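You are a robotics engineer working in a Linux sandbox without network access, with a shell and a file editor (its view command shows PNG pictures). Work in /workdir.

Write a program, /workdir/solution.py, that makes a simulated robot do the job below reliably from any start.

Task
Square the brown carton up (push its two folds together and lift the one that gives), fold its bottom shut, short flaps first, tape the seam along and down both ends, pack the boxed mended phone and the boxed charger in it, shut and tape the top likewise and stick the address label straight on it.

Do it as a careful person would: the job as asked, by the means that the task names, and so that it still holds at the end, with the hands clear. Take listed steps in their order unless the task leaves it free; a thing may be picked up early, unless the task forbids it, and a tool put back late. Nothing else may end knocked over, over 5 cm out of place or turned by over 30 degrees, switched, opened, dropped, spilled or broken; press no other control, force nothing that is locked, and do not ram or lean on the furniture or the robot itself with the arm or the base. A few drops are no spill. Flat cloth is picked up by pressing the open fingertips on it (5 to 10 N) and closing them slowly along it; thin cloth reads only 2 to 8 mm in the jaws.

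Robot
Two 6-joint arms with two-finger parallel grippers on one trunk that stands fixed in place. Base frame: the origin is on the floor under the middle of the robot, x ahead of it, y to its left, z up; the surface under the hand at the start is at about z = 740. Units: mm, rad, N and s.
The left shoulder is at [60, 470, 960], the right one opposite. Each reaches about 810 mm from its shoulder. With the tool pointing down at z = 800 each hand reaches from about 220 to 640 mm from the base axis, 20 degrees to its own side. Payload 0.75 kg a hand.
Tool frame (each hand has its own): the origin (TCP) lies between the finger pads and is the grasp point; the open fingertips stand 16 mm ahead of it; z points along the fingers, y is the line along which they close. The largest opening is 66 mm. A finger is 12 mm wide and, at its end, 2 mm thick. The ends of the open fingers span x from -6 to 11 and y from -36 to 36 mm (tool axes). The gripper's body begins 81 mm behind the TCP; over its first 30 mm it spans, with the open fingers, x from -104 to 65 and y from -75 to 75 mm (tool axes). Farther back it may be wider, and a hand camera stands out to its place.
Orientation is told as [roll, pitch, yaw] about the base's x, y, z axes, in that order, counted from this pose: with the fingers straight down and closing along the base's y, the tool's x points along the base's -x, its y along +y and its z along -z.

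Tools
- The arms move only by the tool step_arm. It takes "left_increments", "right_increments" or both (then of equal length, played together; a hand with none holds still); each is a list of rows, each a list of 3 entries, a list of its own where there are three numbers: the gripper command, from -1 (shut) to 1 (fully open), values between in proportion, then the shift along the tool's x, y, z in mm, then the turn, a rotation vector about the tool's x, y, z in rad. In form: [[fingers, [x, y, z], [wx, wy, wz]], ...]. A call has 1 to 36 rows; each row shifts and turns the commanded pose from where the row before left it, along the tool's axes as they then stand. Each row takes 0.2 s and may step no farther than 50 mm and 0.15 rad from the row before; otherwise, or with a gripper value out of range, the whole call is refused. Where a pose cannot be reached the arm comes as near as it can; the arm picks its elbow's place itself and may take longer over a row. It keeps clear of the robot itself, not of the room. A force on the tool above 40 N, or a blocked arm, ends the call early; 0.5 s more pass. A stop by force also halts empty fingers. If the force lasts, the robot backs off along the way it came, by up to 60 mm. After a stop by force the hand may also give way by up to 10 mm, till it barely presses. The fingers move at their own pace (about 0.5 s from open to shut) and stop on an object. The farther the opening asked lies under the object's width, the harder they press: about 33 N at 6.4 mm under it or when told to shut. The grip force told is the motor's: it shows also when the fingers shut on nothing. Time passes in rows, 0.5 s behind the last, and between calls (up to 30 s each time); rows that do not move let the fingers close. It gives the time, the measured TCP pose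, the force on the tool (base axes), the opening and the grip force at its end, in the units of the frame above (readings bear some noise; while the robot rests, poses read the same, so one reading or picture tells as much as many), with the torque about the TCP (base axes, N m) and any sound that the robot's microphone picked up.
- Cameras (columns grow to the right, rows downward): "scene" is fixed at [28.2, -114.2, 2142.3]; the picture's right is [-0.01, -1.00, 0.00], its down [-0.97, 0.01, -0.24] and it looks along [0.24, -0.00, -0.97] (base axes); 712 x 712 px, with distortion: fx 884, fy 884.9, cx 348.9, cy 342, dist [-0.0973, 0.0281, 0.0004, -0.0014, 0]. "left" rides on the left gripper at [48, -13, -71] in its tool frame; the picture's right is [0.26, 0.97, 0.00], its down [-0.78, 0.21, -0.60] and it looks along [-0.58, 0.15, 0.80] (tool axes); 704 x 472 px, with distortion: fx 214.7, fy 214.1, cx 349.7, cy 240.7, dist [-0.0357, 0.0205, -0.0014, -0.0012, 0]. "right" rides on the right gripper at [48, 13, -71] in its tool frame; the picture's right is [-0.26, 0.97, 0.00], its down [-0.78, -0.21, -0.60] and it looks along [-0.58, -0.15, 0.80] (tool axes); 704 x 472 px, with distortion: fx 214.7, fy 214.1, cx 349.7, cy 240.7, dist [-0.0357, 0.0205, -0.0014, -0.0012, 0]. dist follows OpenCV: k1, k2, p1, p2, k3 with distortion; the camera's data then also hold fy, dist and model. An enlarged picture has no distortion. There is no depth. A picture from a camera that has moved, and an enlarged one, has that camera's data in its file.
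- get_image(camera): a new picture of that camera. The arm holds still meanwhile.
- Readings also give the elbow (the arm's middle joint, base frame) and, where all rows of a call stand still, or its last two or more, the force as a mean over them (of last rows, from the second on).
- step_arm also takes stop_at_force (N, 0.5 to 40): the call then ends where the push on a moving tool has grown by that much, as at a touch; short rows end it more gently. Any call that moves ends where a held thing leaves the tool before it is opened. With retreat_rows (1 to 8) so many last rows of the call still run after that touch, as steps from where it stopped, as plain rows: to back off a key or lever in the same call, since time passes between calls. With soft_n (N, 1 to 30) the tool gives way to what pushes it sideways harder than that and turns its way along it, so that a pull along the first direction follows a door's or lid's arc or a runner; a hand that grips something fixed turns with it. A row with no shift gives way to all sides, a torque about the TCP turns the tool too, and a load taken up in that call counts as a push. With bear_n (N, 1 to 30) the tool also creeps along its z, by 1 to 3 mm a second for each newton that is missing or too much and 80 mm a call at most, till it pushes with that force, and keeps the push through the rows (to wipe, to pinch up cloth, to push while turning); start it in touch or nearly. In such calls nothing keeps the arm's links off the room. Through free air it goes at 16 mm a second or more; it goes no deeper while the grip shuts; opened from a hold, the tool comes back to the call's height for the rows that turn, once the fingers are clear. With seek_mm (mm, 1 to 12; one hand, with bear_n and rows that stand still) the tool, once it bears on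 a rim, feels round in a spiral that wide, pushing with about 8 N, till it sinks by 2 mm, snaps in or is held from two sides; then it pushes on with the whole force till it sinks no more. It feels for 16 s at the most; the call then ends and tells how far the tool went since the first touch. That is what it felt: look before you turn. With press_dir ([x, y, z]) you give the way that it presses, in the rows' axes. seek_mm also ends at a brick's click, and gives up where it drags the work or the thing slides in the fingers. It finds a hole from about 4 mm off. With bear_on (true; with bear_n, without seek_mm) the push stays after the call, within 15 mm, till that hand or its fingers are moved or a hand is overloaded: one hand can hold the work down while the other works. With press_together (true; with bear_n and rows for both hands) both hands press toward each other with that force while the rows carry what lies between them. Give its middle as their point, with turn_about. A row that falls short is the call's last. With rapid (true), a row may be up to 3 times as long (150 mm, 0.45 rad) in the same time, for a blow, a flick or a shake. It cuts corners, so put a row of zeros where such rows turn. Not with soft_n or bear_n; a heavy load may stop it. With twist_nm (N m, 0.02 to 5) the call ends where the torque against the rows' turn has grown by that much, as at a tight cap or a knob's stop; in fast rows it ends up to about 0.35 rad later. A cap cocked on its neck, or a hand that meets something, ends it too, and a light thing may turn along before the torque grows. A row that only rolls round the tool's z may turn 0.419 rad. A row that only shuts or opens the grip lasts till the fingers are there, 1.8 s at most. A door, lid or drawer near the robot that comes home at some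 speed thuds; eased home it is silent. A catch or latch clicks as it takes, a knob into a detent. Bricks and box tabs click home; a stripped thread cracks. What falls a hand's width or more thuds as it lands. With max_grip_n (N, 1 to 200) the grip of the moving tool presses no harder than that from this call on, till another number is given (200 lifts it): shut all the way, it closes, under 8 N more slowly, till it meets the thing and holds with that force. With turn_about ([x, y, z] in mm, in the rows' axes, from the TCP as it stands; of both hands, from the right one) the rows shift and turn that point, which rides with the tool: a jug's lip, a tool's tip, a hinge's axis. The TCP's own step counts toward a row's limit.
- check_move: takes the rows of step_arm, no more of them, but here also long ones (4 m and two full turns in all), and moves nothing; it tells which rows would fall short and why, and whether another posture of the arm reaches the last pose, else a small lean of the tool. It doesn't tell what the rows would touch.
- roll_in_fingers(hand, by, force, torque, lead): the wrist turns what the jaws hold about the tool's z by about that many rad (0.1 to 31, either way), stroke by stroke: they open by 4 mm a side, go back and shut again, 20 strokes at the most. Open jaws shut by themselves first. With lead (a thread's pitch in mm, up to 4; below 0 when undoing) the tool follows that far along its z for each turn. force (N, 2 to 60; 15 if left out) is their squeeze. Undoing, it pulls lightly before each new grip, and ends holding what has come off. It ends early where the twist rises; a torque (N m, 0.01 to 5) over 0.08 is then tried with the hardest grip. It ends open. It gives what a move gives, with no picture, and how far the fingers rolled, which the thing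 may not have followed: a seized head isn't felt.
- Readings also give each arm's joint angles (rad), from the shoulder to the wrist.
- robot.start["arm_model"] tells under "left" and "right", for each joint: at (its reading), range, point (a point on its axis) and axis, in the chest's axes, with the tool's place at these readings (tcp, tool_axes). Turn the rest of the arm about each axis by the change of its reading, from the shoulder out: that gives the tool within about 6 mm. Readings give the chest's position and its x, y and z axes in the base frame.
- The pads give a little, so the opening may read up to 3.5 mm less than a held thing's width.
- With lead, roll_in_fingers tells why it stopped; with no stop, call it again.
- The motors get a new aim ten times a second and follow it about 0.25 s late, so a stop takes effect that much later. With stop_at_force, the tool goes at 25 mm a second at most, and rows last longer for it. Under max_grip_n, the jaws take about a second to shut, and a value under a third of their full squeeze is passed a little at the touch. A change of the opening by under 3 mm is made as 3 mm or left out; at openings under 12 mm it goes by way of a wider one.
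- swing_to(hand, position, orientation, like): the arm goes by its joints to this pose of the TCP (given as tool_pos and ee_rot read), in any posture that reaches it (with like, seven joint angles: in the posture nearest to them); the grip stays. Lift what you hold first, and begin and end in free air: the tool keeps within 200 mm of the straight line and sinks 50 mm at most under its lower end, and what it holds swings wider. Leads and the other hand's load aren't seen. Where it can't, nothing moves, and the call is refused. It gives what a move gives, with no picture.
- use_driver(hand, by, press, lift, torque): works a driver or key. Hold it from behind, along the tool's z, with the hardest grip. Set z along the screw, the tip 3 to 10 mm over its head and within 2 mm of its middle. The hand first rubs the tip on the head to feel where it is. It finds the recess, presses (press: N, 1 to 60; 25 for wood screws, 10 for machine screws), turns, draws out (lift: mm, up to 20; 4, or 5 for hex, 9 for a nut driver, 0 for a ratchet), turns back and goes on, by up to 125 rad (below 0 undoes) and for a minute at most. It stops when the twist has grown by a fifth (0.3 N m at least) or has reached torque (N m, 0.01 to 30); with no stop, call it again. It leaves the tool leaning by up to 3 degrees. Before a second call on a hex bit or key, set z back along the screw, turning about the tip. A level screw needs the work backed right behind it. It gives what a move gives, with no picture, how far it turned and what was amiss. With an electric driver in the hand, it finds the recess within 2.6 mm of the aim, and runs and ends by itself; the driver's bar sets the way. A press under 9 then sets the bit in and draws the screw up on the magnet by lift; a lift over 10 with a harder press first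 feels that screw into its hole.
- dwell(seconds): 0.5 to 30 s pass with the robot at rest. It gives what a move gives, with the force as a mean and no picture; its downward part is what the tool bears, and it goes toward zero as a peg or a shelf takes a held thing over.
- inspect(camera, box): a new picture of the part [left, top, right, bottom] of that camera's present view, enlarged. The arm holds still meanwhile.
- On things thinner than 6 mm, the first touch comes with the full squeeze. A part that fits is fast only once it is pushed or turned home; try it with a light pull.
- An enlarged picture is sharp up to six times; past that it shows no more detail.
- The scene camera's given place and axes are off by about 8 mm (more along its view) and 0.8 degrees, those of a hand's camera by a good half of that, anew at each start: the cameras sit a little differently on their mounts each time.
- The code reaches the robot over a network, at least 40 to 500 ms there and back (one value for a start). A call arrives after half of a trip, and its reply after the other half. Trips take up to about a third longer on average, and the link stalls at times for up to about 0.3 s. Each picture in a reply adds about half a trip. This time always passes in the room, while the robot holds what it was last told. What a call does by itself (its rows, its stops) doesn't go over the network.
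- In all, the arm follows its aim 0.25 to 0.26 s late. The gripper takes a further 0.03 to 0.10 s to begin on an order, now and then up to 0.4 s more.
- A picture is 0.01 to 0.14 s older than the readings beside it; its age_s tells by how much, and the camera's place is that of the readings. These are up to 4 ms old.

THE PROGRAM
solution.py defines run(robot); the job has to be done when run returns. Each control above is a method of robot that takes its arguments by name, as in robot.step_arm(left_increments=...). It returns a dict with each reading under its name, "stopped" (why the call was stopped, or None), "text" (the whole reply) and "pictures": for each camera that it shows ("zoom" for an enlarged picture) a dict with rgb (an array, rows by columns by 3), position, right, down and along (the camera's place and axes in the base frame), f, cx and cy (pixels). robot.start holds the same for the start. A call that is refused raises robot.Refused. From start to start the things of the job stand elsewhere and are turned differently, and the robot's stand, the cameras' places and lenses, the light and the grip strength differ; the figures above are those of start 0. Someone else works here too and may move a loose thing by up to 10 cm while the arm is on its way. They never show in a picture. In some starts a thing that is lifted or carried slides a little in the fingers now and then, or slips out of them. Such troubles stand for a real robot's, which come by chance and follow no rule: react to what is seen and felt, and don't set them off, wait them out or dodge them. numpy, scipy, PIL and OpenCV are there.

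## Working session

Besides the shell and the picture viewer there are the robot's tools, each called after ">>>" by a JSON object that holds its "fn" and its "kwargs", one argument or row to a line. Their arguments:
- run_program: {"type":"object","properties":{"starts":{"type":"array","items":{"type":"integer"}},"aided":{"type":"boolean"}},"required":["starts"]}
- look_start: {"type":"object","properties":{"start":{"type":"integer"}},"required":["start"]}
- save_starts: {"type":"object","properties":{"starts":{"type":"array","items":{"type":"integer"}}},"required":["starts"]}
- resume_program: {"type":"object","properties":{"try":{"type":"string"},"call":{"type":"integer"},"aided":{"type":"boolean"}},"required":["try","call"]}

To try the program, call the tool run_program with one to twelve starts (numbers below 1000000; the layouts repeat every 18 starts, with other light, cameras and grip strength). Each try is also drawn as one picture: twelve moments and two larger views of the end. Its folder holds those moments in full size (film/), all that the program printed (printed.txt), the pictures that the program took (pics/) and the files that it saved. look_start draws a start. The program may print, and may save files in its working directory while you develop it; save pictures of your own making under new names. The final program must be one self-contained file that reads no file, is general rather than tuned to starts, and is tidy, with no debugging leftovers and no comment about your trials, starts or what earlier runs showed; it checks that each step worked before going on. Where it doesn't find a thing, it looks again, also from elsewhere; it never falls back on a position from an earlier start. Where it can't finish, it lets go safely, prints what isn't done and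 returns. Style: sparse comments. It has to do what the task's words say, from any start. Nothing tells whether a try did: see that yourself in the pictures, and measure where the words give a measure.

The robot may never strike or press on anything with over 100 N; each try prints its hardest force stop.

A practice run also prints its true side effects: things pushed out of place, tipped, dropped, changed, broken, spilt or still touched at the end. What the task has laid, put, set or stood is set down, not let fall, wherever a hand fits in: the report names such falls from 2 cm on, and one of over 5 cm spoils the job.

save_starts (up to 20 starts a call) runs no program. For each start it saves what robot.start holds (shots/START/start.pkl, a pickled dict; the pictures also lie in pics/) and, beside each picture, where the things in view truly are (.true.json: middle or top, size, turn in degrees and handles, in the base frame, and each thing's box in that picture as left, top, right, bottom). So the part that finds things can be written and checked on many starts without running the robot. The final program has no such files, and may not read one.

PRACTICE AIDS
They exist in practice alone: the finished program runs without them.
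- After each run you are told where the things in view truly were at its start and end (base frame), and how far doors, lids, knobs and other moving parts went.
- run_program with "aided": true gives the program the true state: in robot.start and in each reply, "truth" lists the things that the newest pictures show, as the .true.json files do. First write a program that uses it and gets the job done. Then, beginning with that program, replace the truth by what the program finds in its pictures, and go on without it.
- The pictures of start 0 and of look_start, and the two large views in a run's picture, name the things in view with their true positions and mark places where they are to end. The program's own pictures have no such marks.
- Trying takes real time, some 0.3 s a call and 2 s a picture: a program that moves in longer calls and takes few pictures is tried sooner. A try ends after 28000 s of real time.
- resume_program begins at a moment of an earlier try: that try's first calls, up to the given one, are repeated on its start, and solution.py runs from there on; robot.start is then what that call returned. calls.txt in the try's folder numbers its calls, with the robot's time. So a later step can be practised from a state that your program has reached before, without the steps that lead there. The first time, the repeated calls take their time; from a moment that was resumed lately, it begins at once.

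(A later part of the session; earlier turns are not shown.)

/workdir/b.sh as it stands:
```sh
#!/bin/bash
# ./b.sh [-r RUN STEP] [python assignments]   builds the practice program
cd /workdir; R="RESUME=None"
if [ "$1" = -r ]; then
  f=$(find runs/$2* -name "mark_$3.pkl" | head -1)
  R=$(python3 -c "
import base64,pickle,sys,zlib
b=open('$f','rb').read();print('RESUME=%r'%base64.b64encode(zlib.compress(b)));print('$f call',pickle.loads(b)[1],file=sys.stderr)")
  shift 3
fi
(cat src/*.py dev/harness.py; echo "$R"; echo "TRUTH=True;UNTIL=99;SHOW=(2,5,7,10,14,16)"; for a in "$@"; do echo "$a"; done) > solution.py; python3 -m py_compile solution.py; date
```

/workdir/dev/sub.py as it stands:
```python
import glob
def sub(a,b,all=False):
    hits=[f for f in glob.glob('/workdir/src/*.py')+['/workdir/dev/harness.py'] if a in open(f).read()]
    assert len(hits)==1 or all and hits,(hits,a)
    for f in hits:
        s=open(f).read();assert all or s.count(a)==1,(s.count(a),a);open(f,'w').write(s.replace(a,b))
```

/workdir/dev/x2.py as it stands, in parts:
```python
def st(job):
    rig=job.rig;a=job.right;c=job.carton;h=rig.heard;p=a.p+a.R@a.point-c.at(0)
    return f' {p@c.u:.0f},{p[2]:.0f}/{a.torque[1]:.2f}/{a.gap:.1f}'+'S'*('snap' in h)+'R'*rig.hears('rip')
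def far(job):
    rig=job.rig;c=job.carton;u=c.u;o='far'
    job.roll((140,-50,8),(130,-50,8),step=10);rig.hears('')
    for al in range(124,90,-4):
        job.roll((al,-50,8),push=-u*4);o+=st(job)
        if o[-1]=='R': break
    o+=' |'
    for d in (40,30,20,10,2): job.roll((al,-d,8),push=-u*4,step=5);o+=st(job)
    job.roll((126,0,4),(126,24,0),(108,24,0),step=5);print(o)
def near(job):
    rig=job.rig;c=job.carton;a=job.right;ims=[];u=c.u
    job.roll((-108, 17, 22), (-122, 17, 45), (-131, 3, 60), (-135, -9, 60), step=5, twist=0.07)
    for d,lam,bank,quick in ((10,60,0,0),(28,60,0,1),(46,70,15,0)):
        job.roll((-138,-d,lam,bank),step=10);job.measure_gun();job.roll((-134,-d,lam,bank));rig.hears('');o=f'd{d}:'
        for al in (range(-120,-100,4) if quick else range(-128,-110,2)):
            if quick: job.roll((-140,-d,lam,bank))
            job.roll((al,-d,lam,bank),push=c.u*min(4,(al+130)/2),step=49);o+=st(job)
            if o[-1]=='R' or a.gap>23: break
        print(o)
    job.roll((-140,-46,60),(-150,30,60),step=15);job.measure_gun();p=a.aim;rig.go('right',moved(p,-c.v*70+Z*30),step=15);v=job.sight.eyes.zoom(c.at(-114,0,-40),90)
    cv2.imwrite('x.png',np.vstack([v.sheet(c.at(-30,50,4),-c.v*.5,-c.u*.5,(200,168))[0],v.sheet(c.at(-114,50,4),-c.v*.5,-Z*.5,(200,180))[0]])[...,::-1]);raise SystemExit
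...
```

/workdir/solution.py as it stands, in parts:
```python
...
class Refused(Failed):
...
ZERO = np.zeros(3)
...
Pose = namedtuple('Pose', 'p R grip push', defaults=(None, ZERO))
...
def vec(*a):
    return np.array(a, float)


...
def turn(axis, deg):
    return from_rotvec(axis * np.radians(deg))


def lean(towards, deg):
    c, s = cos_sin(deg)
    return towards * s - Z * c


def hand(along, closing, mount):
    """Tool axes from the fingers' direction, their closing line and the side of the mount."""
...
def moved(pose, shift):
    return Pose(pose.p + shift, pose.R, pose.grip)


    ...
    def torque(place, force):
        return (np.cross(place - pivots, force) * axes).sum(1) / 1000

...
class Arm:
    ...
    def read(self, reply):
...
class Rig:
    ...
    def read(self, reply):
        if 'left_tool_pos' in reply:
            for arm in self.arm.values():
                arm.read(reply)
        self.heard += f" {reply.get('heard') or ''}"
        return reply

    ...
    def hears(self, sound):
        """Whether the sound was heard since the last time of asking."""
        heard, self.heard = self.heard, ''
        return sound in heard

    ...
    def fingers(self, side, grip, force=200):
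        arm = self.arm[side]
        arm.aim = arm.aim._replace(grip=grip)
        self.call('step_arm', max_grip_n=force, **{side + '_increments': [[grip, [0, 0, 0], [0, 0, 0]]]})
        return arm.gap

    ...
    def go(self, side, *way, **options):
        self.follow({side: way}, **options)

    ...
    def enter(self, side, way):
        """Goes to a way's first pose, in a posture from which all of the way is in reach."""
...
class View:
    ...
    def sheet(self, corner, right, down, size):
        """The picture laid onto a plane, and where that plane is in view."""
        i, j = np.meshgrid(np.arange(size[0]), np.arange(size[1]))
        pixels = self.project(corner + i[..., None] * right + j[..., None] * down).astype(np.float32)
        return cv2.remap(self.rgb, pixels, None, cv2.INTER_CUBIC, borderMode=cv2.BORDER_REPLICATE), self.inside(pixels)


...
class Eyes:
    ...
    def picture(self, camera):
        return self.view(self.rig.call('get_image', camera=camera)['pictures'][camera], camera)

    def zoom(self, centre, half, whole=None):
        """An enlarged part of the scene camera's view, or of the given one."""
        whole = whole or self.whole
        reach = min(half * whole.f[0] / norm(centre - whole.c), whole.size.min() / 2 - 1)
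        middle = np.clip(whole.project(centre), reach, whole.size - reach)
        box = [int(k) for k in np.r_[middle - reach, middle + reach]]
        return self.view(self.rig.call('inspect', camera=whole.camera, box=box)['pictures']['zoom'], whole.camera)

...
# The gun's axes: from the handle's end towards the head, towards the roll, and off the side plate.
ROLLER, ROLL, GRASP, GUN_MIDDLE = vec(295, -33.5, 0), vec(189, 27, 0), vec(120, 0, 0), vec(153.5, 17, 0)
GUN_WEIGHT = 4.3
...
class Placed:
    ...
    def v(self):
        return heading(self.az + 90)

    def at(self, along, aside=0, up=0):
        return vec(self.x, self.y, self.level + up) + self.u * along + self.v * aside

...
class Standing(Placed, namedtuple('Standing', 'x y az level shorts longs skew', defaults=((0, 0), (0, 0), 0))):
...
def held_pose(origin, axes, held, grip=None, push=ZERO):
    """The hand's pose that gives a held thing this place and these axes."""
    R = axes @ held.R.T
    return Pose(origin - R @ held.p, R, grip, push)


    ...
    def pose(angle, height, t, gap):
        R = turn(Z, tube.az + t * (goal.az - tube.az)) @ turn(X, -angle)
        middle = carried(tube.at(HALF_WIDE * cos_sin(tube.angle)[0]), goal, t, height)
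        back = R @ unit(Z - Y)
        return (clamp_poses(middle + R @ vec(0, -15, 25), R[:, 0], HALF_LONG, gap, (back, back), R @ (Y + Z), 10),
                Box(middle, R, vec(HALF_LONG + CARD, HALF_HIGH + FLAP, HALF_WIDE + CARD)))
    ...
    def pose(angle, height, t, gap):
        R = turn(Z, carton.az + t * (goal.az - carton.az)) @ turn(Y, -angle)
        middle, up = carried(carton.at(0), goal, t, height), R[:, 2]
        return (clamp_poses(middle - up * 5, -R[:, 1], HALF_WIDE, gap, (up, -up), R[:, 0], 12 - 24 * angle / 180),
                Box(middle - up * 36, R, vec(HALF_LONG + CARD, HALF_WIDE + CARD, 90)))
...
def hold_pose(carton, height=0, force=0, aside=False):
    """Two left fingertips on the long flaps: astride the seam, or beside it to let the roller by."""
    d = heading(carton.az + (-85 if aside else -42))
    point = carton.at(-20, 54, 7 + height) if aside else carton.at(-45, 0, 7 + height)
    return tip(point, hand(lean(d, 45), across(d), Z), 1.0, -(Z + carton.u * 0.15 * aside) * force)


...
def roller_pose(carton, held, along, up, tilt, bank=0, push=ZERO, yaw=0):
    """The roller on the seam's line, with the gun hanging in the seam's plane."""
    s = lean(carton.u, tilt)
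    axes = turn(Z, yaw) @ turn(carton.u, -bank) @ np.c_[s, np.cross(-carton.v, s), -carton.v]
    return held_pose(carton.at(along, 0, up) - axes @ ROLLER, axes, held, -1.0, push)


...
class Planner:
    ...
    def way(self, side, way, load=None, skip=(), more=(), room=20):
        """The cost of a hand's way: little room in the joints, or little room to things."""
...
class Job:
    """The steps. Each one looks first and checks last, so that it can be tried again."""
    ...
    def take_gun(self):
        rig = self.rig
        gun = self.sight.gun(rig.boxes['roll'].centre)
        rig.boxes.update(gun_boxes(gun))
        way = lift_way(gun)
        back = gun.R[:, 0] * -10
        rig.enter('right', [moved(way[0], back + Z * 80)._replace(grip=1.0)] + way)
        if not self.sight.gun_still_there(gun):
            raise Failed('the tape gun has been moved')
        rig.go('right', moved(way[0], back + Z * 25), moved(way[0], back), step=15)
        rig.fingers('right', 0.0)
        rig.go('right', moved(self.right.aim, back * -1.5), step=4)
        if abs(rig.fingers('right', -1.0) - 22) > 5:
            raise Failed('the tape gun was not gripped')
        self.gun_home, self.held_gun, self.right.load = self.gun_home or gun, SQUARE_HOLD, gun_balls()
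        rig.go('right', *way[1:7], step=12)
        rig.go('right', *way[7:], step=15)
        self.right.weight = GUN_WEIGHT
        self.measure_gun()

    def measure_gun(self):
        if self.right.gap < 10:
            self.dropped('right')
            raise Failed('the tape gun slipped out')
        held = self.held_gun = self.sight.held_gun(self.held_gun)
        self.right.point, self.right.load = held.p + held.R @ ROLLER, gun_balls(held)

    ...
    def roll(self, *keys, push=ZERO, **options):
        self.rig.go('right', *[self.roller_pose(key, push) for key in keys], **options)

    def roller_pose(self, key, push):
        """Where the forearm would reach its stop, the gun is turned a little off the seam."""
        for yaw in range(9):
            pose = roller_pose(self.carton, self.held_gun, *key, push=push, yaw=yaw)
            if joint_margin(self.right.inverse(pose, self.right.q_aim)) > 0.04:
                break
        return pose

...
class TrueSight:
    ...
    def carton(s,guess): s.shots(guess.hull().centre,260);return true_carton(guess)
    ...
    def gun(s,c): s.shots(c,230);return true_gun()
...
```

```bash
cd /workdir && grep -E "gun in hand|FAIL" runs/070*/log.txt; sed -n 4,14p runs/070*/log.txt
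```

```text
199 FAILED stopped in row 15 (right hand): the held thing left the tool; the commanded pose is now the measured one check:311<play:341<play:1818<follow:367<go:370<take_gun:1635<tape:1706<step:1938
205 FAILED the right arm cannot reach enter:465<take_gun:1626<tape:1706<step:1938
207 FAILED the right arm cannot reach enter:465<take_gun:1626<tape:1706<step:1938
209 FAILED the right arm cannot reach enter:465<take_gun:1626<tape:1706<step:1938
190 step 1 t402 r[220 -573 1139] e[-2 1 0] F[-1 1 1] Ty0.07 g65.8  
191 step 10 t405 r[353 -496 849] e[-1 -1 -0] F[1 -0 2] Ty0.13 g65.8  
194 SEE gun_still_there True 0.0s
195 step 6 t407 r[352 -496 769] e[-2 -0 -0] F[2 -0 2] Ty0.10 g65.8  
196 step 1 t408 r[352 -496 768] e[-2 -0 -1] F[1 0 2] Ty0.05 g32.8  
197 step 4 t410 r[367 -493 768] e[-2 -0 -1] F[-6 -0 3] Ty-0.19 g32.8  
198 step 1 t411 r[368 -493 768] e[-1 -0 -1] F[-6 -0 3] Ty-0.29 g21.8  
199 step 15 t414 r[404 -465 871] e[33 42 112] F[2 -1 1] Ty-0.02 g0.0  stopped in row 15 (right hand): the held thing left the tool; the commanded pose is now the measured one
199 FAILED stopped in row 15 (right hand): the held thing left the tool; the commanded pose is now the measured one check:311<play:341<play:1818<follow:367<go:370<take_gun:1635<tape:1706<step:1938
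201 step 9 t418 r[403 -465 951] e[-1 1 0] F[5 -2 -2] Ty-0.02 g0.0  
202 step 14 t421 r[220 -574 1140] e[-1 -1 1] F[2 -0 5] Ty0.11 g0.0  
```

View /workdir/runs/070_start5/film.png

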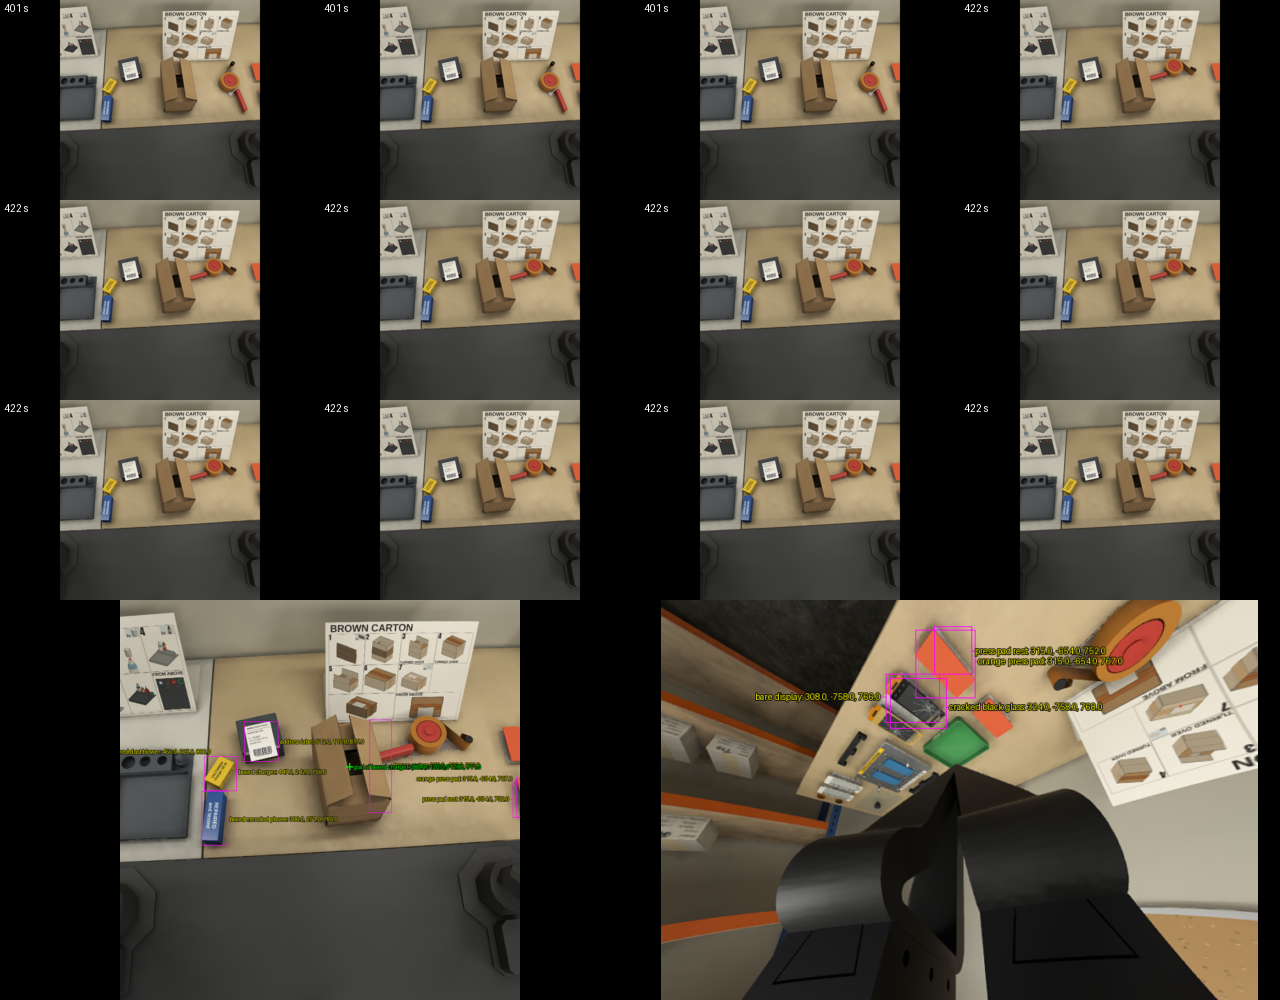

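```bash
cd /workdir && ls runs/070_start5/film runs/070_start5/pics; grep -n -B8 -A3 "gun in hand" runs/065_start5/log.txt | head -14 | cut -c1-100; cat dev/x1.py
```

```text
runs/070_start5/film:
00_401s.png
01_401s.png
02_401s.png
03_422s.png
04_422s.png
05_422s.png
06_422s.png
07_422s.png
08_422s.png
09_422s.png
10_422s.png
11_422s.png

runs/070_start5/pics:
221_zoom.json
221_zoom.png
222_zoom.json
222_zoom.png
223_zoom.json
223_zoom.png
227_zoom.json
227_zoom.png
228_right.json
228_right.png
238_zoom.json
238_zoom.png
239_zoom.json
239_zoom.png
241_zoom.json
241_zoom.png
242_zoom.json
242_zoom.png
243_zoom.json
243_zoom.png
244_zoom.json
244_zoom.png
141-189 SEE gun  0.0s
142-190 step 1 t402 r[220 -573 1139] e[-2 1 0] F[-2 1 1] Ty0.07 g65.8  
143-191 step 10 t405 r[355 -496 849] e[-1 -1 -0] F[1 -1 2] Ty0.16 g65.8  
144-194 SEE gun_still_there True 0.0s
145-195 step 6 t407 r[355 -495 768] e[-2 -0 -1] F[3 -1 2] Ty0.11 g65.8  
146-196 step 1 t409 r[354 -495 768] e[-2 -1 -1] F[4 -1 6] Ty0.29 g21.8  
147-197 step 15 t412 r[396 -466 873] e[-1 -1 -2] F[1 -0 0] Ty-0.01 g21.8  
148-198 step 20 t417 r[418 -363 1102] e[0 -1 -5] F[-1 -1 -7] Ty0.16 g21.8  
149:199 gun in hand [-7 0 -5] [-0 4 -1]
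150-199 SEE held_gun  0.0s
151-200 step 1 t418 l[224 572 1140] e[-1 -1 -2] F[-1 -1 -1] Ty-0.05 g65.8  
152-201 step 35 t426 l[330 -130 995] e[-0 -0 2] F[-3 8 -0] Ty0.08 g65.8  
153-205 SEE still_there True 0.0s
154-206 step 8 t429 l[330 -128 935] e[-0 1 1] F[2 -6 16] Ty-0.16 g65.5  
def _steps(self):
    return [('x',lambda:experiment(self))]*8
Job.steps=_steps;Job.attempt=lambda s,f:f()
def experiment(job):
    global SQUARE_HOLD
    rig=job.rig;carton=job.note(job.look().facing(0));a=job.right
    for s,deep,phi,aside in ((112,0,0,40),(112,8,0,40),(112,0,25,40),(104,0,-20,40),(112,6,12,0)):
        R=turn(Y,phi)@DOWN;SQUARE_HOLD=Frame(-R@vec(s,0,-deep),R);lift_way.__defaults__=gun_balls.__defaults__=(SQUARE_HOLD,)
        try:
            job.take_gun();job.held_gun=SQUARE_HOLD;a.point=SQUARE_HOLD.p+R@ROLLER
            if rig.arm['left'].aim.p[2]>1000:
                job.note(carton);rig.enter('left',[hold_pose(carton,58),hold_pose(carton)]);rig.go('left',hold_pose(carton,40),hold_pose(carton,0,17),step=8);job.note(carton._replace(longs=SHUT))
            c=carton._replace(y=carton.y-aside);P=lambda al,push=ZERO,up=-40:roller_pose(c,SQUARE_HOLD,al,up,8,push)
            rig.enter('right',[P(155,up=-20),P(130)]);rig.go('right',P(140),P(132),step=8);o=f'{s},{deep},{phi} grip{job.rig.call("dwell",seconds=.5)["right_gripper_force"]}:';rig.hears('rip')
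            for al in range(126,70,-7):
                rig.go('right',P(al,-c.u*min(6,(132-al)/3)));o+=f' {(a.p+a.R@a.point-c.at(0))@c.u:.0f}/{-a.torque[1]:.2f}/{a.gap:.1f}'+'r'*rig.hears('rip')
                if a.gap>24.5: break
            print(o);rig.go('right',P(150),P(155,up=40),step=10)
        except Failed as e: print(s,deep,phi,e)
        try:
            if job.held_gun:
                park=rig.park;rig.park=lambda *k:None;job.return_gun();rig.park=park
        except Failed as e: print('ret',e);return
```

```bash
cd /workdir && python3 - <<'E'
import sys;sys.path.insert(0,'dev')
from sub import sub
sub("vec(189, 27, 0), vec(120, 0, 0)","vec(189, 27, 0), vec(112, 0, 0)")
sub('''        back = gun.R[:, 0] * -10
        rig.enter('right', [moved(way[0], back + Z * 80)._replace(grip=1.0)] + way)''','''        rig.enter('right', [moved(way[0], Z * 80)._replace(grip=1.0)] + way)''')
sub('''        rig.go('right', moved(way[0], back + Z * 25), moved(way[0], back), step=15)
        rig.fingers('right', 0.0)
        rig.go('right', moved(self.right.aim, back * -1.5), step=4)
''','''        rig.go('right', moved(way[0], Z * 25), way[0], step=15)
''')
s=open('dev/x2.py').read()
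a,b=s.index('def far'),s.index('def near')
s=s[:a]+'''def far(job):
    rig=job.rig;c=job.carton;u=c.u;o='far'
    for d,lam,quick in ((46,8,1),(27,18,0),(8,25,0)):
        job.roll((140,-d,lam),step=10);job.measure_gun();rig.hears('');o=f'far{d}:'
        for al in range(120,95,-4):
            if quick: job.roll((155,-d,lam))
            job.roll((al,-d,lam),push=-u*4,step=49);o+=st(job)
            if o[-1]=='R' or job.right.gap>24: break
        print(o)
    job.roll((130,0,4),(126,24,0),(108,24,0),step=5)
'''+s[b:]
open('dev/x2.py','w').write(s)
E
./b.sh -r 065_start5 7 'UNTIL=8' 'SHOW=()'; cat dev/x2.py >> solution.py
```

```text
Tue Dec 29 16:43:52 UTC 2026runs/065_start5/mark_7.pkl call 187
```

>>> {"fn": "resume_program", "kwargs": {
  "try": "065_start5",
  "call": 187,
  "aided": true
}}

```text
start 5: the program ran to its end; ended at 528 s after 116 calls; force stops 0; side effects: ship carton back bottom is still touched; ship gun is still touched; picture: runs/071_start5/film.png
truly, at the start (base frame, mm): brown carton middle [355.0, -84.0, 742.0], turned -102.0 degrees; boxed mended phone middle [306.0, 251.0, 765.0], turned 176.0 degrees; brown carton inside top [311.0, -75.0, 818.0], turned -102.0 degrees; boxed charger middle [292.0, 110.0, 755.0], turned -80.0 degrees; address label middle [512.0, 115.0, 815.0], turned -79.0 degrees; label feeder middle [537.0, 120.0, 777.0], turned -79.0 degrees; brown carton left wall middle [362.0, -50.0, 748.0], turned to 2.0 degrees (shut 90.0, open 0.0); brown carton back wall middle [324.0, -231.0, 751.0], turned to 178.0 degrees (shut 90.0, open 0.0); brown carton front bottom flap middle [268.0, -66.0, 742.0], turned to 0.0 degrees (shut 90.0, open 0.0); brown carton left bottom flap middle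 [279.0, -32.0, 748.0], turned to 0.0 degrees (shut 90.0, open 0.0); brown carton back bottom flap middle [237.0, -212.0, 751.0], turned to 0.0 degrees (shut 90.0, open 0.0); brown carton left top flap middle [445.0, -68.0, 748.0], turned to 0.0 degrees (shut 90.0, open 0.0); brown carton front top flap middle [442.0, -103.0, 742.0], turned to 0.0 degrees (shut 90.0, open 0.0); brown carton back top flap middle [411.0, -249.0, 751.0], turned to 0.0 degrees (shut 90.0, open 0.0); grey caddy middle [391.0, 440.0, 764.0], turned -90.0 degrees; red tape gun middle [394.0, -471.0, 769.0], turned 10.0 degrees
truly, at the end (base frame, mm): brown carton middle [383.0, -208.0, 866.0], turned 2.0 degrees; boxed mended phone middle [306.0, 251.0, 765.0], turned 176.0 degrees; brown carton inside top [381.0, -131.0, 911.0], turned 2.0 degrees; boxed charger middle [447.0, 242.0, 755.0], turned -30.0 degrees; address label middle [512.0, 115.0, 815.0], turned -79.0 degrees; brown carton back bottom flap middle [386.0, -92.0, 917.0], turned to 90.4 degrees (shut 90.0, open 0.0); brown carton back wall middle [385.0, -54.0, 866.0], turned to 92.6 degrees (shut 90.0, open 0.0); red tape gun middle [139.0, -212.0, 1092.0], turned 3.0 degrees; brown carton left bottom flap middle [310.0, -135.0, 911.0], turned to 93.4 degrees (shut 90.0, open 0.0); brown carton front bottom flap middle [382.0, -170.0, 917.0], turned to 90.3 degrees (shut 90.0, open 0.0); brown carton right bottom flap middle [457.0, -127.0, 911.0], turned to 93.4 degrees (shut 90.0, open 0.0); brown carton left wall middle [272.0, -134.0, 866.0], turned to 87.4 degrees (shut 90.0, open 0.0); brown carton back top flap middle [385.0, -57.0, 778.0], turned to 4.5 degrees (shut 90.0, open 0.0); brown carton right wall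 middle [496.0, -127.0, 866.0], turned to 87.4 degrees (shut 90.0, open 0.0); brown carton left top flap middle [273.0, -134.0, 781.0], turned to 1.3 degrees (shut 90.0, open 0.0); brown carton front top flap middle [383.0, -207.0, 778.0], turned to 1.1 degrees (shut 90.0, open 0.0)
truly, parts that move: brown carton left wall turns from 90 (shut) to 0 (open) degrees: 2 at the start, 2 to 87.4 on the way, 87.4 at the end; brown carton back wall turns from 90 (shut) to 0 (open) degrees: 178 at the start, 92.6 to 178 on the way, 92.6 at the end; brown carton front bottom flap turns from 90 (shut) to 0 (open) degrees: 0 at the start, 0 to 90.4 on the way, 90.3 at the end; brown carton left bottom flap turns from 90 (shut) to 0 (open) degrees: 0 at the start, 0 to 93.4 on the way, 93.4 at the end; brown carton back bottom flap turns from 90 (shut) to 0 (open) degrees: 0 at the start, 0 to 90.4 on the way, 90.4 at the end; brown carton left top flap turns from 90 (shut) to 0 (open) degrees: 0 at the start, 0 to 1.3 on the way, 1.3 at the end; brown carton front top flap turns from 90 (shut) to 0 (open) degrees: 0 at the start, -1.1 to 1.6 on the way, 1.1 at the end; brown carton back top flap turns from 90 (shut) to 0 (open) degrees: 0 at the start, 0 to 6.2 on the way, 4.5 at the end
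far46: 123,-45/-0.44/21.8 122,-46/-0.50/21.8 118,-45/-0.53/22.0 115,-45/-0.56/22.3 111,-45/-0.58/22.6 107,-45/-0.54/22.9 104,-44/-0.59/23.2
far27: 125,-25/-0.43/21.8 122,-25/-0.54/22.0 118,-26/-0.59/22.3 114,-25/-0.51/22.3 111,-26/-0.55/22.6 107,-25/-0.56/22.9 104,-25/-0.59/23.2
far8: 124,-6/-0.40/21.8 122,-6/-0.46/21.8 118,-6/-0.53/22.0R
d10: -130,-13/0.35/21.8 -128,-12/0.41/21.8 -127,-12/0.47/21.8 -126,-12/0.60/22.0 -124,-11/0.63/22.0 -121,-12/0.62/22.3 -120,-12/0.64/22.3 -117,-13/0.65/22.6 -116,-13/0.69/22.9
d28: -125,-31/0.65/23.2R
d46: -129,-49/0.32/23.2
calls 303 cpu 1
```

```bash
cd /workdir && grep -E "gun in hand|FAIL" runs/071*/log.txt
```

```text
199 gun in hand [-4 -1 1] [0 0 0]
212 gun in hand [-5 -1 1] [-0 1 -1]
214 gun in hand [-4 -1 1] [-0 0 -1]
230 gun in hand [-12 -2 -0] [0 2 0]
239 gun in hand [-14 -1 -2] [-0 2 -0]
250 gun in hand [-16 -2 -1] [0 2 0]
276 gun in hand [-13 -0 -4] [-0 3 -0]
288 gun in hand [-13 8 -2] [-0 1 -5]
294 gun in hand [-14 11 -2] [-0 1 -7]
300 gun in hand [-14 11 -2] [-0 1 -7]
```

```bash
cd /workdir && python3 - <<'E'
import sys;sys.path.insert(0,'dev')
from sub import sub
sub('''def roller_pose(carton, held, along, up, tilt, bank=0, push=ZERO, yaw=0):
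    """The roller on the seam's line, with the gun hanging in the seam's plane."""''','''def roller_pose(carton, held, along, up, tilt, wring=0, push=ZERO, yaw=0):
    """The roller on the seam's line, with the gun hanging in the seam's plane; the hand is wrung on beyond that."""''')
sub("axes = turn(Z, yaw) @ turn(carton.u, -bank) @ np.c_[s,","axes = turn(Z, yaw) @ np.c_[s,")
sub("    return held_pose(carton.at(along, 0, up) - axes @ ROLLER, axes, held, -1.0, push)","    pose = held_pose(carton.at(along, 0, up) - axes @ ROLLER, axes, held, -1.0, push)\n    return pose._replace(R=turn(axes[:, 2], wring) @ pose.R)")
E
cat > dev/x2.py <<'E'
def st(job):
    rig=job.rig;a=job.right;c=job.carton;h=rig.heard
    return f' {a.torque[1]:.2f}/{a.gap:.1f}'+'S'*('snap' in h)+'R'*rig.hears('rip')
def leg(job,s,keys):
    rig=job.rig;P=-job.carton.u*s*4.5;d,lam=keys[0]
    job.roll((s*138,-d,lam),step=10);job.measure_gun();job.roll((s*126,-d,lam),step=5);rig.hears('');o=f'{s}:'
    for w in range(0,33,4):
        job.roll((s*124,-d,lam,-s*w),push=P);o+=f' w{w}'+st(job)
        if abs(job.right.torque[1])>.85: break
    o+=' |'
    for d,lam in keys[1:]: job.roll((s*124,-d,lam,-s*w),push=P,step=5);o+=f' d{d}'+st(job)
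    job.roll((s*126,-d,lam),twist=.07);o+=st(job);job.roll((s*132,-d,lam));job.measure_gun();print(o)
def far(job):
    leg(job,1,[(48,4),(38,4),(28,4),(18,4),(8,4)]);job.roll((130,0,4),(126,24,0),(108,24,0),step=5)
def near(job):
    rig=job.rig;c=job.carton;a=job.right;ims=[];u=c.u
    job.roll((-108, 17, 22), (-122, 17, 45), (-131, 3, 60), step=5, twist=0.07)
    leg(job,-1,[(10,62),(20,62),(30,60),(40,58),(48,56)])
    job.roll((-140,-46,60),(-150,30,60),step=15);job.measure_gun();p=a.aim;rig.go('right',moved(p,-c.v*70+Z*30),step=15);v=job.sight.eyes.zoom(c.at(-114,0,-40),90)
    cv2.imwrite('x.png',np.vstack([v.sheet(c.at(-30,50,4),-c.v*.5,-c.u*.5,(200,168))[0],v.sheet(c.at(-114,50,4),-c.v*.5,-Z*.5,(200,180))[0]])[...,::-1]);raise SystemExit
Job.tape_near_end=near;Job.tape_far_end=far
_run=run
def run(robot):
    with suppress(SystemExit): _run(robot)
E
./b.sh -r 065_start5 7 'UNTIL=8' 'SHOW=()'; cat dev/x2.py >> solution.py
```

```text
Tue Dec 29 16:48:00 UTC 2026runs/065_start5/mark_7.pkl call 187
```

>>> {"fn": "resume_program", "kwargs": {
  "try": "065_start5",
  "call": 187,
  "aided": true
}}

```text
start 5: the program ran to its end; ended at 509 s after 92 calls; force stops 0; side effects: ship carton back bottom is still touched; ship gun is still touched; picture: runs/072_start5/film.png
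truly, at the start (base frame, mm): brown carton middle [355.0, -84.0, 742.0], turned -102.0 degrees; boxed mended phone middle [306.0, 251.0, 765.0], turned 176.0 degrees; brown carton inside top [311.0, -75.0, 818.0], turned -102.0 degrees; boxed charger middle [292.0, 110.0, 755.0], turned -80.0 degrees; address label middle [512.0, 115.0, 815.0], turned -79.0 degrees; label feeder middle [537.0, 120.0, 777.0], turned -79.0 degrees; brown carton left wall middle [362.0, -50.0, 748.0], turned to 2.0 degrees (shut 90.0, open 0.0); brown carton back wall middle [324.0, -231.0, 751.0], turned to 178.0 degrees (shut 90.0, open 0.0); brown carton front bottom flap middle [268.0, -66.0, 742.0], turned to 0.0 degrees (shut 90.0, open 0.0); brown carton left bottom flap middle [279.0, -32.0, 748.0], turned to 0.0 degrees (shut 90.0, open 0.0); brown carton back bottom flap middle [237.0, -212.0, 751.0], turned to 0.0 degrees (shut 90.0, open 0.0); brown carton left top flap middle [445.0, -68.0, 748.0], turned to 0.0 degrees (shut 90.0, open 0.0); brown carton front top flap middle [442.0, -103.0, 742.0], turned to 0.0 degrees (shut 90.0, open 0.0); brown carton back top flap middle [411.0, -249.0, 751.0], turned to 0.0 degrees (shut 90.0, open 0.0); grey caddy middle [391.0, 440.0, 764.0], turned -90.0 degrees; red tape gun middle [394.0, -471.0, 769.0], turned 10.0 degrees
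truly, at the end (base frame, mm): brown carton middle [383.0, -207.0, 866.0], turned 2.0 degrees; boxed mended phone middle [306.0, 251.0, 765.0], turned 176.0 degrees; brown carton inside top [381.0, -131.0, 911.0], turned 2.0 degrees; boxed charger middle [447.0, 242.0, 755.0], turned -30.0 degrees; address label middle [512.0, 115.0, 815.0], turned -79.0 degrees; brown carton back bottom flap middle [386.0, -92.0, 917.0], turned to 90.4 degrees (shut 90.0, open 0.0); brown carton back wall middle [385.0, -54.0, 866.0], turned to 92.5 degrees (shut 90.0, open 0.0); red tape gun middle [141.0, -214.0, 1093.0], turned 3.0 degrees; brown carton left bottom flap middle [310.0, -134.0, 911.0], turned to 93.4 degrees (shut 90.0, open 0.0); brown carton front bottom flap middle [382.0, -169.0, 917.0], turned to 90.3 degrees (shut 90.0, open 0.0); brown carton right bottom flap middle [458.0, -127.0, 911.0], turned to 93.4 degrees (shut 90.0, open 0.0); brown carton left wall middle [272.0, -134.0, 866.0], turned to 87.5 degrees (shut 90.0, open 0.0); brown carton back top flap middle [385.0, -57.0, 778.0], turned to 4.7 degrees (shut 90.0, open 0.0); brown carton right wall middle [496.0, -127.0, 866.0], turned to 87.5 degrees (shut 90.0, open 0.0); brown carton left top flap middle [273.0, -134.0, 781.0], turned to 1.3 degrees (shut 90.0, open 0.0); brown carton front top flap middle [383.0, -206.0, 778.0], turned to 1.6 degrees (shut 90.0, open 0.0)
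truly, parts that move: brown carton left wall turns from 90 (shut) to 0 (open) degrees: 2 at the start, 2 to 87.5 on the way, 87.5 at the end; brown carton back wall turns from 90 (shut) to 0 (open) degrees: 178 at the start, 92.5 to 178 on the way, 92.5 at the end; brown carton front bottom flap turns from 90 (shut) to 0 (open) degrees: 0 at the start, 0 to 90.4 on the way, 90.3 at the end; brown carton left bottom flap turns from 90 (shut) to 0 (open) degrees: 0 at the start, 0 to 93.4 on the way, 93.4 at the end; brown carton back bottom flap turns from 90 (shut) to 0 (open) degrees: 0 at the start, 0 to 90.4 on the way, 90.4 at the end; brown carton left top flap turns from 90 (shut) to 0 (open) degrees: 0 at the start, 0 to 1.3 on the way, 1.3 at the end; brown carton front top flap turns from 90 (shut) to 0 (open) degrees: 0 at the start, -1.1 to 2.4 on the way, 1.6 at the end; brown carton back top flap turns from 90 (shut) to 0 (open) degrees: 0 at the start, 0 to 6.8 on the way, 4.7 at the end
1: w0 -0.23/21.8 w4 -0.54/22.3 w8 -0.63/23.2 w12 -0.71/24.1 w16 -0.77/25.2 w20 -0.90/26.4 | d38 -0.78/26.4R d28 -0.81/26.4 d18 -0.81/26.4 d8 -0.83/26.4R 0.10/21.8
-1: w0 0.53/21.8 w4 0.60/22.3R w8 0.71/23.2 w12 0.86/24.1 | d20 0.62/24.1R d30 0.72/24.1 d40 0.72/24.4R d48 0.75/24.4 0.25/24.4
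calls 279 cpu 1
```

```bash
cd /workdir && grep -E "gun in hand|FAIL" runs/072*/log.txt
```

```text
199 gun in hand [-4 -1 -6] [-0 4 -0]
212 gun in hand [-6 -1 -5] [-0 4 -0]
214 gun in hand [-4 -1 -5] [-0 4 -0]
229 gun in hand [-13 -2 -6] [0 5 0]
234 gun in hand [-12 -3 -5] [0 5 1]
259 gun in hand [-9 -0 -9] [-0 5 -0]
271 gun in hand [-11 17 -6] [-0 3 -11]
275 gun in hand [-11 18 -6] [-0 3 -11]
```

```bash
cd /workdir && python3 - <<'E'
s=open('dev/x2.py').read()
s=s.replace("[(48,4),(38,4),(28,4),(18,4),(8,4)]","[(d,2) for d in range(64,-1,-4)]").replace("[(10,62),(20,62),(30,60),(40,58),(48,56)]","[(d,min(62,80-d/2)) for d in range(2,66,4)]").replace(">.85",">.8")
s=s.replace("    job.roll((-140,-46,60)","""    rig.go('left',hold_pose(c,60,aside=True));pl=rig.arm['left'].aim
    job.roll((-140,-46,60)""")
s=s.replace("""    cv2.imwrite('x.png',np.vstack([v.sheet(c.at(-30,50,4),-c.v*.5,-c.u*.5,(200,168))[0],v.sheet(c.at(-114,50,4),-c.v*.5,-Z*.5,(200,180))[0]])[...,::-1]);raise SystemExit""",
"""    A=v.sheet(c.at(-114,50,10),-c.v*.5,-Z*.5,(200,200))[0]
    job.roll((-100,150,20));rig.go('right',moved(a.aim,-c.v*150));rig.enter('left',[Pose(c.at(150,90,60),hand(lean(-c.v,35),c.v,c.u),1.)]);v=job.sight.eyes.picture('left')
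    cv2.imwrite('y.png',v.rgb[...,::-1]);cv2.imwrite('x.png',np.hstack([A,v.sheet(c.at(114,-50,10),c.v*.5,-Z*.5,(200,200))[0]])[...,::-1]);raise SystemExit""")
open('dev/x2.py','w').write(s)
E
./b.sh -r 065_start5 7 'UNTIL=8' 'SHOW=()'; cat dev/x2.py >> solution.py
```

```text
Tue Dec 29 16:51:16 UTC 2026runs/065_start5/mark_7.pkl call 187
```

>>> {"fn": "resume_program", "kwargs": {
  "try": "065_start5",
  "call": 187,
  "aided": true
}}

```text
start 5: the program ran to its end; ended at 934 s after 448 calls; force stops 2, the hardest at 40 N; side effects: ship gun is still touched; picture: runs/073_start5/film.png
truly, at the start (base frame, mm): brown carton middle [355.0, -84.0, 742.0], turned -102.0 degrees; boxed mended phone middle [306.0, 251.0, 765.0], turned 176.0 degrees; brown carton inside top [311.0, -75.0, 818.0], turned -102.0 degrees; boxed charger middle [292.0, 110.0, 755.0], turned -80.0 degrees; address label middle [512.0, 115.0, 815.0], turned -79.0 degrees; label feeder middle [537.0, 120.0, 777.0], turned -79.0 degrees; brown carton left wall middle [362.0, -50.0, 748.0], turned to 2.0 degrees (shut 90.0, open 0.0); brown carton back wall middle [324.0, -231.0, 751.0], turned to 178.0 degrees (shut 90.0, open 0.0); brown carton front bottom flap middle [268.0, -66.0, 742.0], turned to 0.0 degrees (shut 90.0, open 0.0); brown carton left bottom flap middle [279.0, -32.0, 748.0], turned to 0.0 degrees (shut 90.0, open 0.0); brown carton back bottom flap middle [237.0, -212.0, 751.0], turned to 0.0 degrees (shut 90.0, open 0.0); brown carton left top flap middle [445.0, -68.0, 748.0], turned to 0.0 degrees (shut 90.0, open 0.0); brown carton front top flap middle [442.0, -103.0, 742.0], turned to 0.0 degrees (shut 90.0, open 0.0); brown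 carton back top flap middle [411.0, -249.0, 751.0], turned to 0.0 degrees (shut 90.0, open 0.0); grey caddy middle [391.0, 440.0, 764.0], turned -90.0 degrees; red tape gun middle [394.0, -471.0, 769.0], turned 10.0 degrees
truly, at the end (base frame, mm): brown carton middle [398.0, -193.0, 866.0], turned 10.0 degrees; boxed mended phone middle [306.0, 251.0, 765.0], turned 176.0 degrees; brown carton inside top [385.0, -118.0, 911.0], turned 10.0 degrees; boxed charger middle [447.0, 242.0, 755.0], turned -30.0 degrees; address label middle [512.0, 115.0, 815.0], turned -79.0 degrees; red tape gun middle [638.0, -216.0, 937.0], turned -167.0 degrees; leaflet middle [714.0, -298.0, 873.0], turned -95.0 degrees; brown carton right wall middle [498.0, -98.0, 866.0], turned to 87.5 degrees (shut 90.0, open 0.0); brown carton right bottom flap middle [460.0, -103.0, 911.0], turned to 93.3 degrees (shut 90.0, open 0.0); brown carton front bottom flap middle [391.0, -156.0, 917.0], turned to 90.2 degrees (shut 90.0, open 0.0); brown carton right top flap middle [498.0, -98.0, 782.0], turned to 0.0 degrees (shut 90.0, open 0.0); brown carton back bottom flap middle [384.0, -79.0, 917.0], turned to 90.4 degrees (shut 90.0, open 0.0); brown carton front top flap middle [398.0, -193.0, 778.0], turned to 1.1 degrees (shut 90.0, open 0.0); brown carton back wall middle [378.0, -41.0, 866.0], turned to 92.5 degrees (shut 90.0, open 0.0); brown carton left bottom flap middle [315.0, -131.0, 911.0], turned to 93.2 degrees (shut 90.0, open 0.0); brown carton back top flap middle [378.0, -41.0, 778.0], turned to 0.5 degrees (shut 90.0, open 0.0)
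truly, parts that move: brown carton left wall turns from 90 (shut) to 0 (open) degrees: 2 at the start, 2 to 87.6 on the way, 87.5 at the end; brown carton back wall turns from 90 (shut) to 0 (open) degrees: 178 at the start, 92.4 to 178 on the way, 92.5 at the end; brown carton front bottom flap turns from 90 (shut) to 0 (open) degrees: 0 at the start, 0 to 90.4 on the way, 90.2 at the end; brown carton left bottom flap turns from 90 (shut) to 0 (open) degrees: 0 at the start, 0 to 93.4 on the way, 93.2 at the end; brown carton back bottom flap turns from 90 (shut) to 0 (open) degrees: 0 at the start, 0 to 90.4 on the way, 90.4 at the end; brown carton left top flap turns from 90 (shut) to 0 (open) degrees: 0 at the start, 0 to 1.3 on the way, 1.2 at the end; brown carton front top flap turns from 90 (shut) to 0 (open) degrees: 0 at the start, -1.1 to 2.7 on the way, 1.1 at the end; brown carton back top flap turns from 90 (shut) to 0 (open) degrees: 0 at the start, -0.6 to 6.2 on the way, 0.5 at the end
1: w0 -0.35/21.8 w4 -0.62/22.6 w8 -0.61/23.5 w12 -0.78/24.1 w16 -0.81/25.5 | d60 -0.79/25.2 d56 -0.82/25.5 d52 -0.76/25.5 d48 -0.75/25.5 d44 -0.66/25.5 d40 -0.64/25.5 d36 -0.69/25.5 d32 -0.71/25.5R d28 -0.68/25.5 d24 -0.62/25.5 d20 -0.65/25.5 d16 -0.63/25.5 d12 -0.61/25.5 d8 -0.60/25.5 d4 -0.55/25.5 d0 -0.50/25.5 0.08/21.8
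-1: w0 0.47/21.8 w4 0.59/22.3 w8 0.69/23.2 w12 0.82/24.4R | d6 0.67/24.4 d10 0.55/24.4 d14 0.36/24.4 d18 0.22/24.1 d22 0.24/23.8 d26 0.16/23.8 d30 0.17/23.5 d34 0.68/23.2 d38 0.67/23.2R d42 0.69/23.8 d46 0.72/23.8 d50 0.69/23.8R d54 0.70/23.8 d58 0.69/23.8 d62 0.66/23.8 0.23/23.8
  @303 step 7 Trying again: the left arm cannot reach
1: w0 -0.16/21.8 w4 -0.64/22.0 w8 -0.66/22.9 w12 -0.75/23.8 w16 -0.85/24.9 | d60 -0.64/24.9 d56 -0.70/24.9 d52 -0.64/24.9 d48 -0.65/24.9 d44 -0.68/24.9 d40 -0.70/24.9R d36 -0.75/24.9 d32 -0.68/24.9 d28 -0.71/24.9R d24 -0.65/24.9 d20 -0.69/24.9 d16 -0.75/24.9 d12 -0.71/24.9 d8 -0.68/24.9 d4 -0.64/24.9 d0 -0.68/24.9 0.15/21.8
-1: w0 0.50/21.8 w4 0.68/22.6 w8 0.79/23.8 w12 0.84/24.9R | d6 0.32/24.9 d10 0.23/24.9 d14 0.21/24.4 d18 0.14/24.1 d22 0.13/23.8 d26 0.10/23.5 d30 0.17/23.2 d34 0.15/22.9 d38 0.14/22.6 d42 0.20/22.3 d46 0.66/23.2R d50 0.64/23.2 d54 0.61/23.2 d58 0.68/23.5 d62 0.63/23.5 0.21/23.5
  @438 step 7 Trying again: the left arm cannot reach
1: w0 -0.13/21.8 w4 -0.64/22.0 w8 -0.64/22.9 w12 -0.71/23.8 w16 -0.78/24.6 w20 -0.92/25.8 | d60 -0.74/25.8 d56 -0.83/25.8 d52 -0.86/25.8 d48 -0.85/25.8 d44 -0.82/25.8R d40 -0.81/25.8 d36 -0.83/25.8 d32 -0.65/25.8R d28 -0.78/25.8 d24 -0.80/25.8 d20 -0.81/25.8 d16 -0.76/25.8 d12 -0.77/25.8R d8 -0.81/25.8 d4 -0.76/25.8 d0 -0.80/25.8 0.17/21.8
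-1: w0 0.52/21.8 w4 0.67/22.9 w8 0.77/23.8 w12 0.86/24.9R | d6 0.32/24.9 d10 0.14/24.9 d14 0.21/24.4 d18 0.16/24.1 d22 0.12/23.8 d26 0.09/23.5 d30 0.16/23.2 d34 0.05/22.9 d38 0.12/22.6 d42 0.10/22.3 d46 0.60/22.9R d50 0.52/22.9 d54 0.58/22.9R d58 0.53/23.2 d62 0.55/23.2 0.16/23.2
  @575 step 7 Trying again: the left arm cannot reach
  @625 step 7 Giving up: stopped in row 4 (right hand): the arm was blocked; the commanded pose is now the measured one
NOT DONE from 7 tape the bottom
calls 635 cpu 3
```

```bash
cd /workdir && grep -E "gun in hand|FAIL" runs/073*/log.txt; python3 -c "
import cv2,numpy as np
a=cv2.imread('runs/073_start5/y.png');b=cv2.imread('runs/073_start5/x.png');c=cv2.imread('runs/072_start5/x.png')
o=np.zeros((472,704+620,3),np.uint8);o[:,:704]=a;o[:200,704:1104]=b;o[:348,1120:1320]=c;cv2.imwrite('pics/m.png',o)"
```

```text
199 gun in hand [-3 0 -0] [-0 1 -1]
212 gun in hand [-8 -2 -2] [0 3 0]
214 gun in hand [-8 -3 -3] [0 3 0]
239 gun in hand [-14 -3 -4] [0 4 1]
243 gun in hand [-14 -2 -4] [0 3 0]
268 gun in hand [-11 -0 -7] [-0 3 -0]
291 gun in hand [-13 14 -1] [-0 0 -9]
296 gun in hand [-13 17 -2] [-0 0 -10]
303 FAILED the left arm cannot reach enter:465<near:1969<tape:1713<step:1936
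313 gun in hand [-14 15 -0] [-0 0 -10]
335 gun in hand [-6 -0 28] [0 -6 -1]
347 gun in hand [-7 -0 29] [0 -6 -1]
349 gun in hand [-7 -1 29] [0 -6 -1]
374 gun in hand [-13 -2 31] [-0 -7 1]
378 gun in hand [-13 -3 30] [-0 -7 0]
403 gun in hand [-10 -0 28] [0 -7 -0]
426 gun in hand [-11 13 31] [1 -8 -8]
431 gun in hand [-12 13 30] [1 -8 -7]
438 FAILED the left arm cannot reach enter:465<near:1969<tape:1713<step:1936
448 gun in hand [-13 12 33] [1 -9 -8]
470 gun in hand [-7 2 39] [0 -10 -2]
482 gun in hand [-9 1 40] [0 -10 -2]
484 gun in hand [-9 1 40] [0 -10 -2]
511 gun in hand [-16 -3 42] [-0 -11 1]
515 gun in hand [-16 -3 40] [-0 -11 1]
540 gun in hand [-13 1 39] [0 -11 -1]
563 gun in hand [-15 10 40] [1 -11 -7]
568 gun in hand [-14 11 40] [1 -11 -7]
575 FAILED the left arm cannot reach enter:465<near:1969<tape:1713<step:1936
585 gun in hand [-17 11 43] [1 -12 -7]
607 gun in hand [-2 -1 1] [0 0 0]
624 gun in hand [-4 -2 1] [-0 1 -0]
625 FAILED stopped in row 4 (right hand): the arm was blocked; the commanded pose is now the measured one check:311<play:341<play:1816<follow:367<go:370<roll:1660<leg:1953<far:1961<tape:1711<step:1936[ WARN:0@0.006] global loadsave.cpp:275 findDecoder imread_('runs/073_start5/y.png'): can't open/read file: check file path/integrity
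[ WARN:0@0.006] global loadsave.cpp:275 findDecoder imread_('runs/073_start5/x.png'): can't open/read file: check file path/integrity
Traceback (most recent call last):
  File "<string>", line 4, in <module>
    o=np.zeros((472,704+620,3),np.uint8);o[:,:704]=a;o[:200,704:1104]=b;o[:348,1120:1320]=c;cv2.imwrite('pics/m.png',o)
                                         ~^^^^^^^^
TypeError: int() argument must be a string, a bytes-like object or a real number, not 'NoneType'
```

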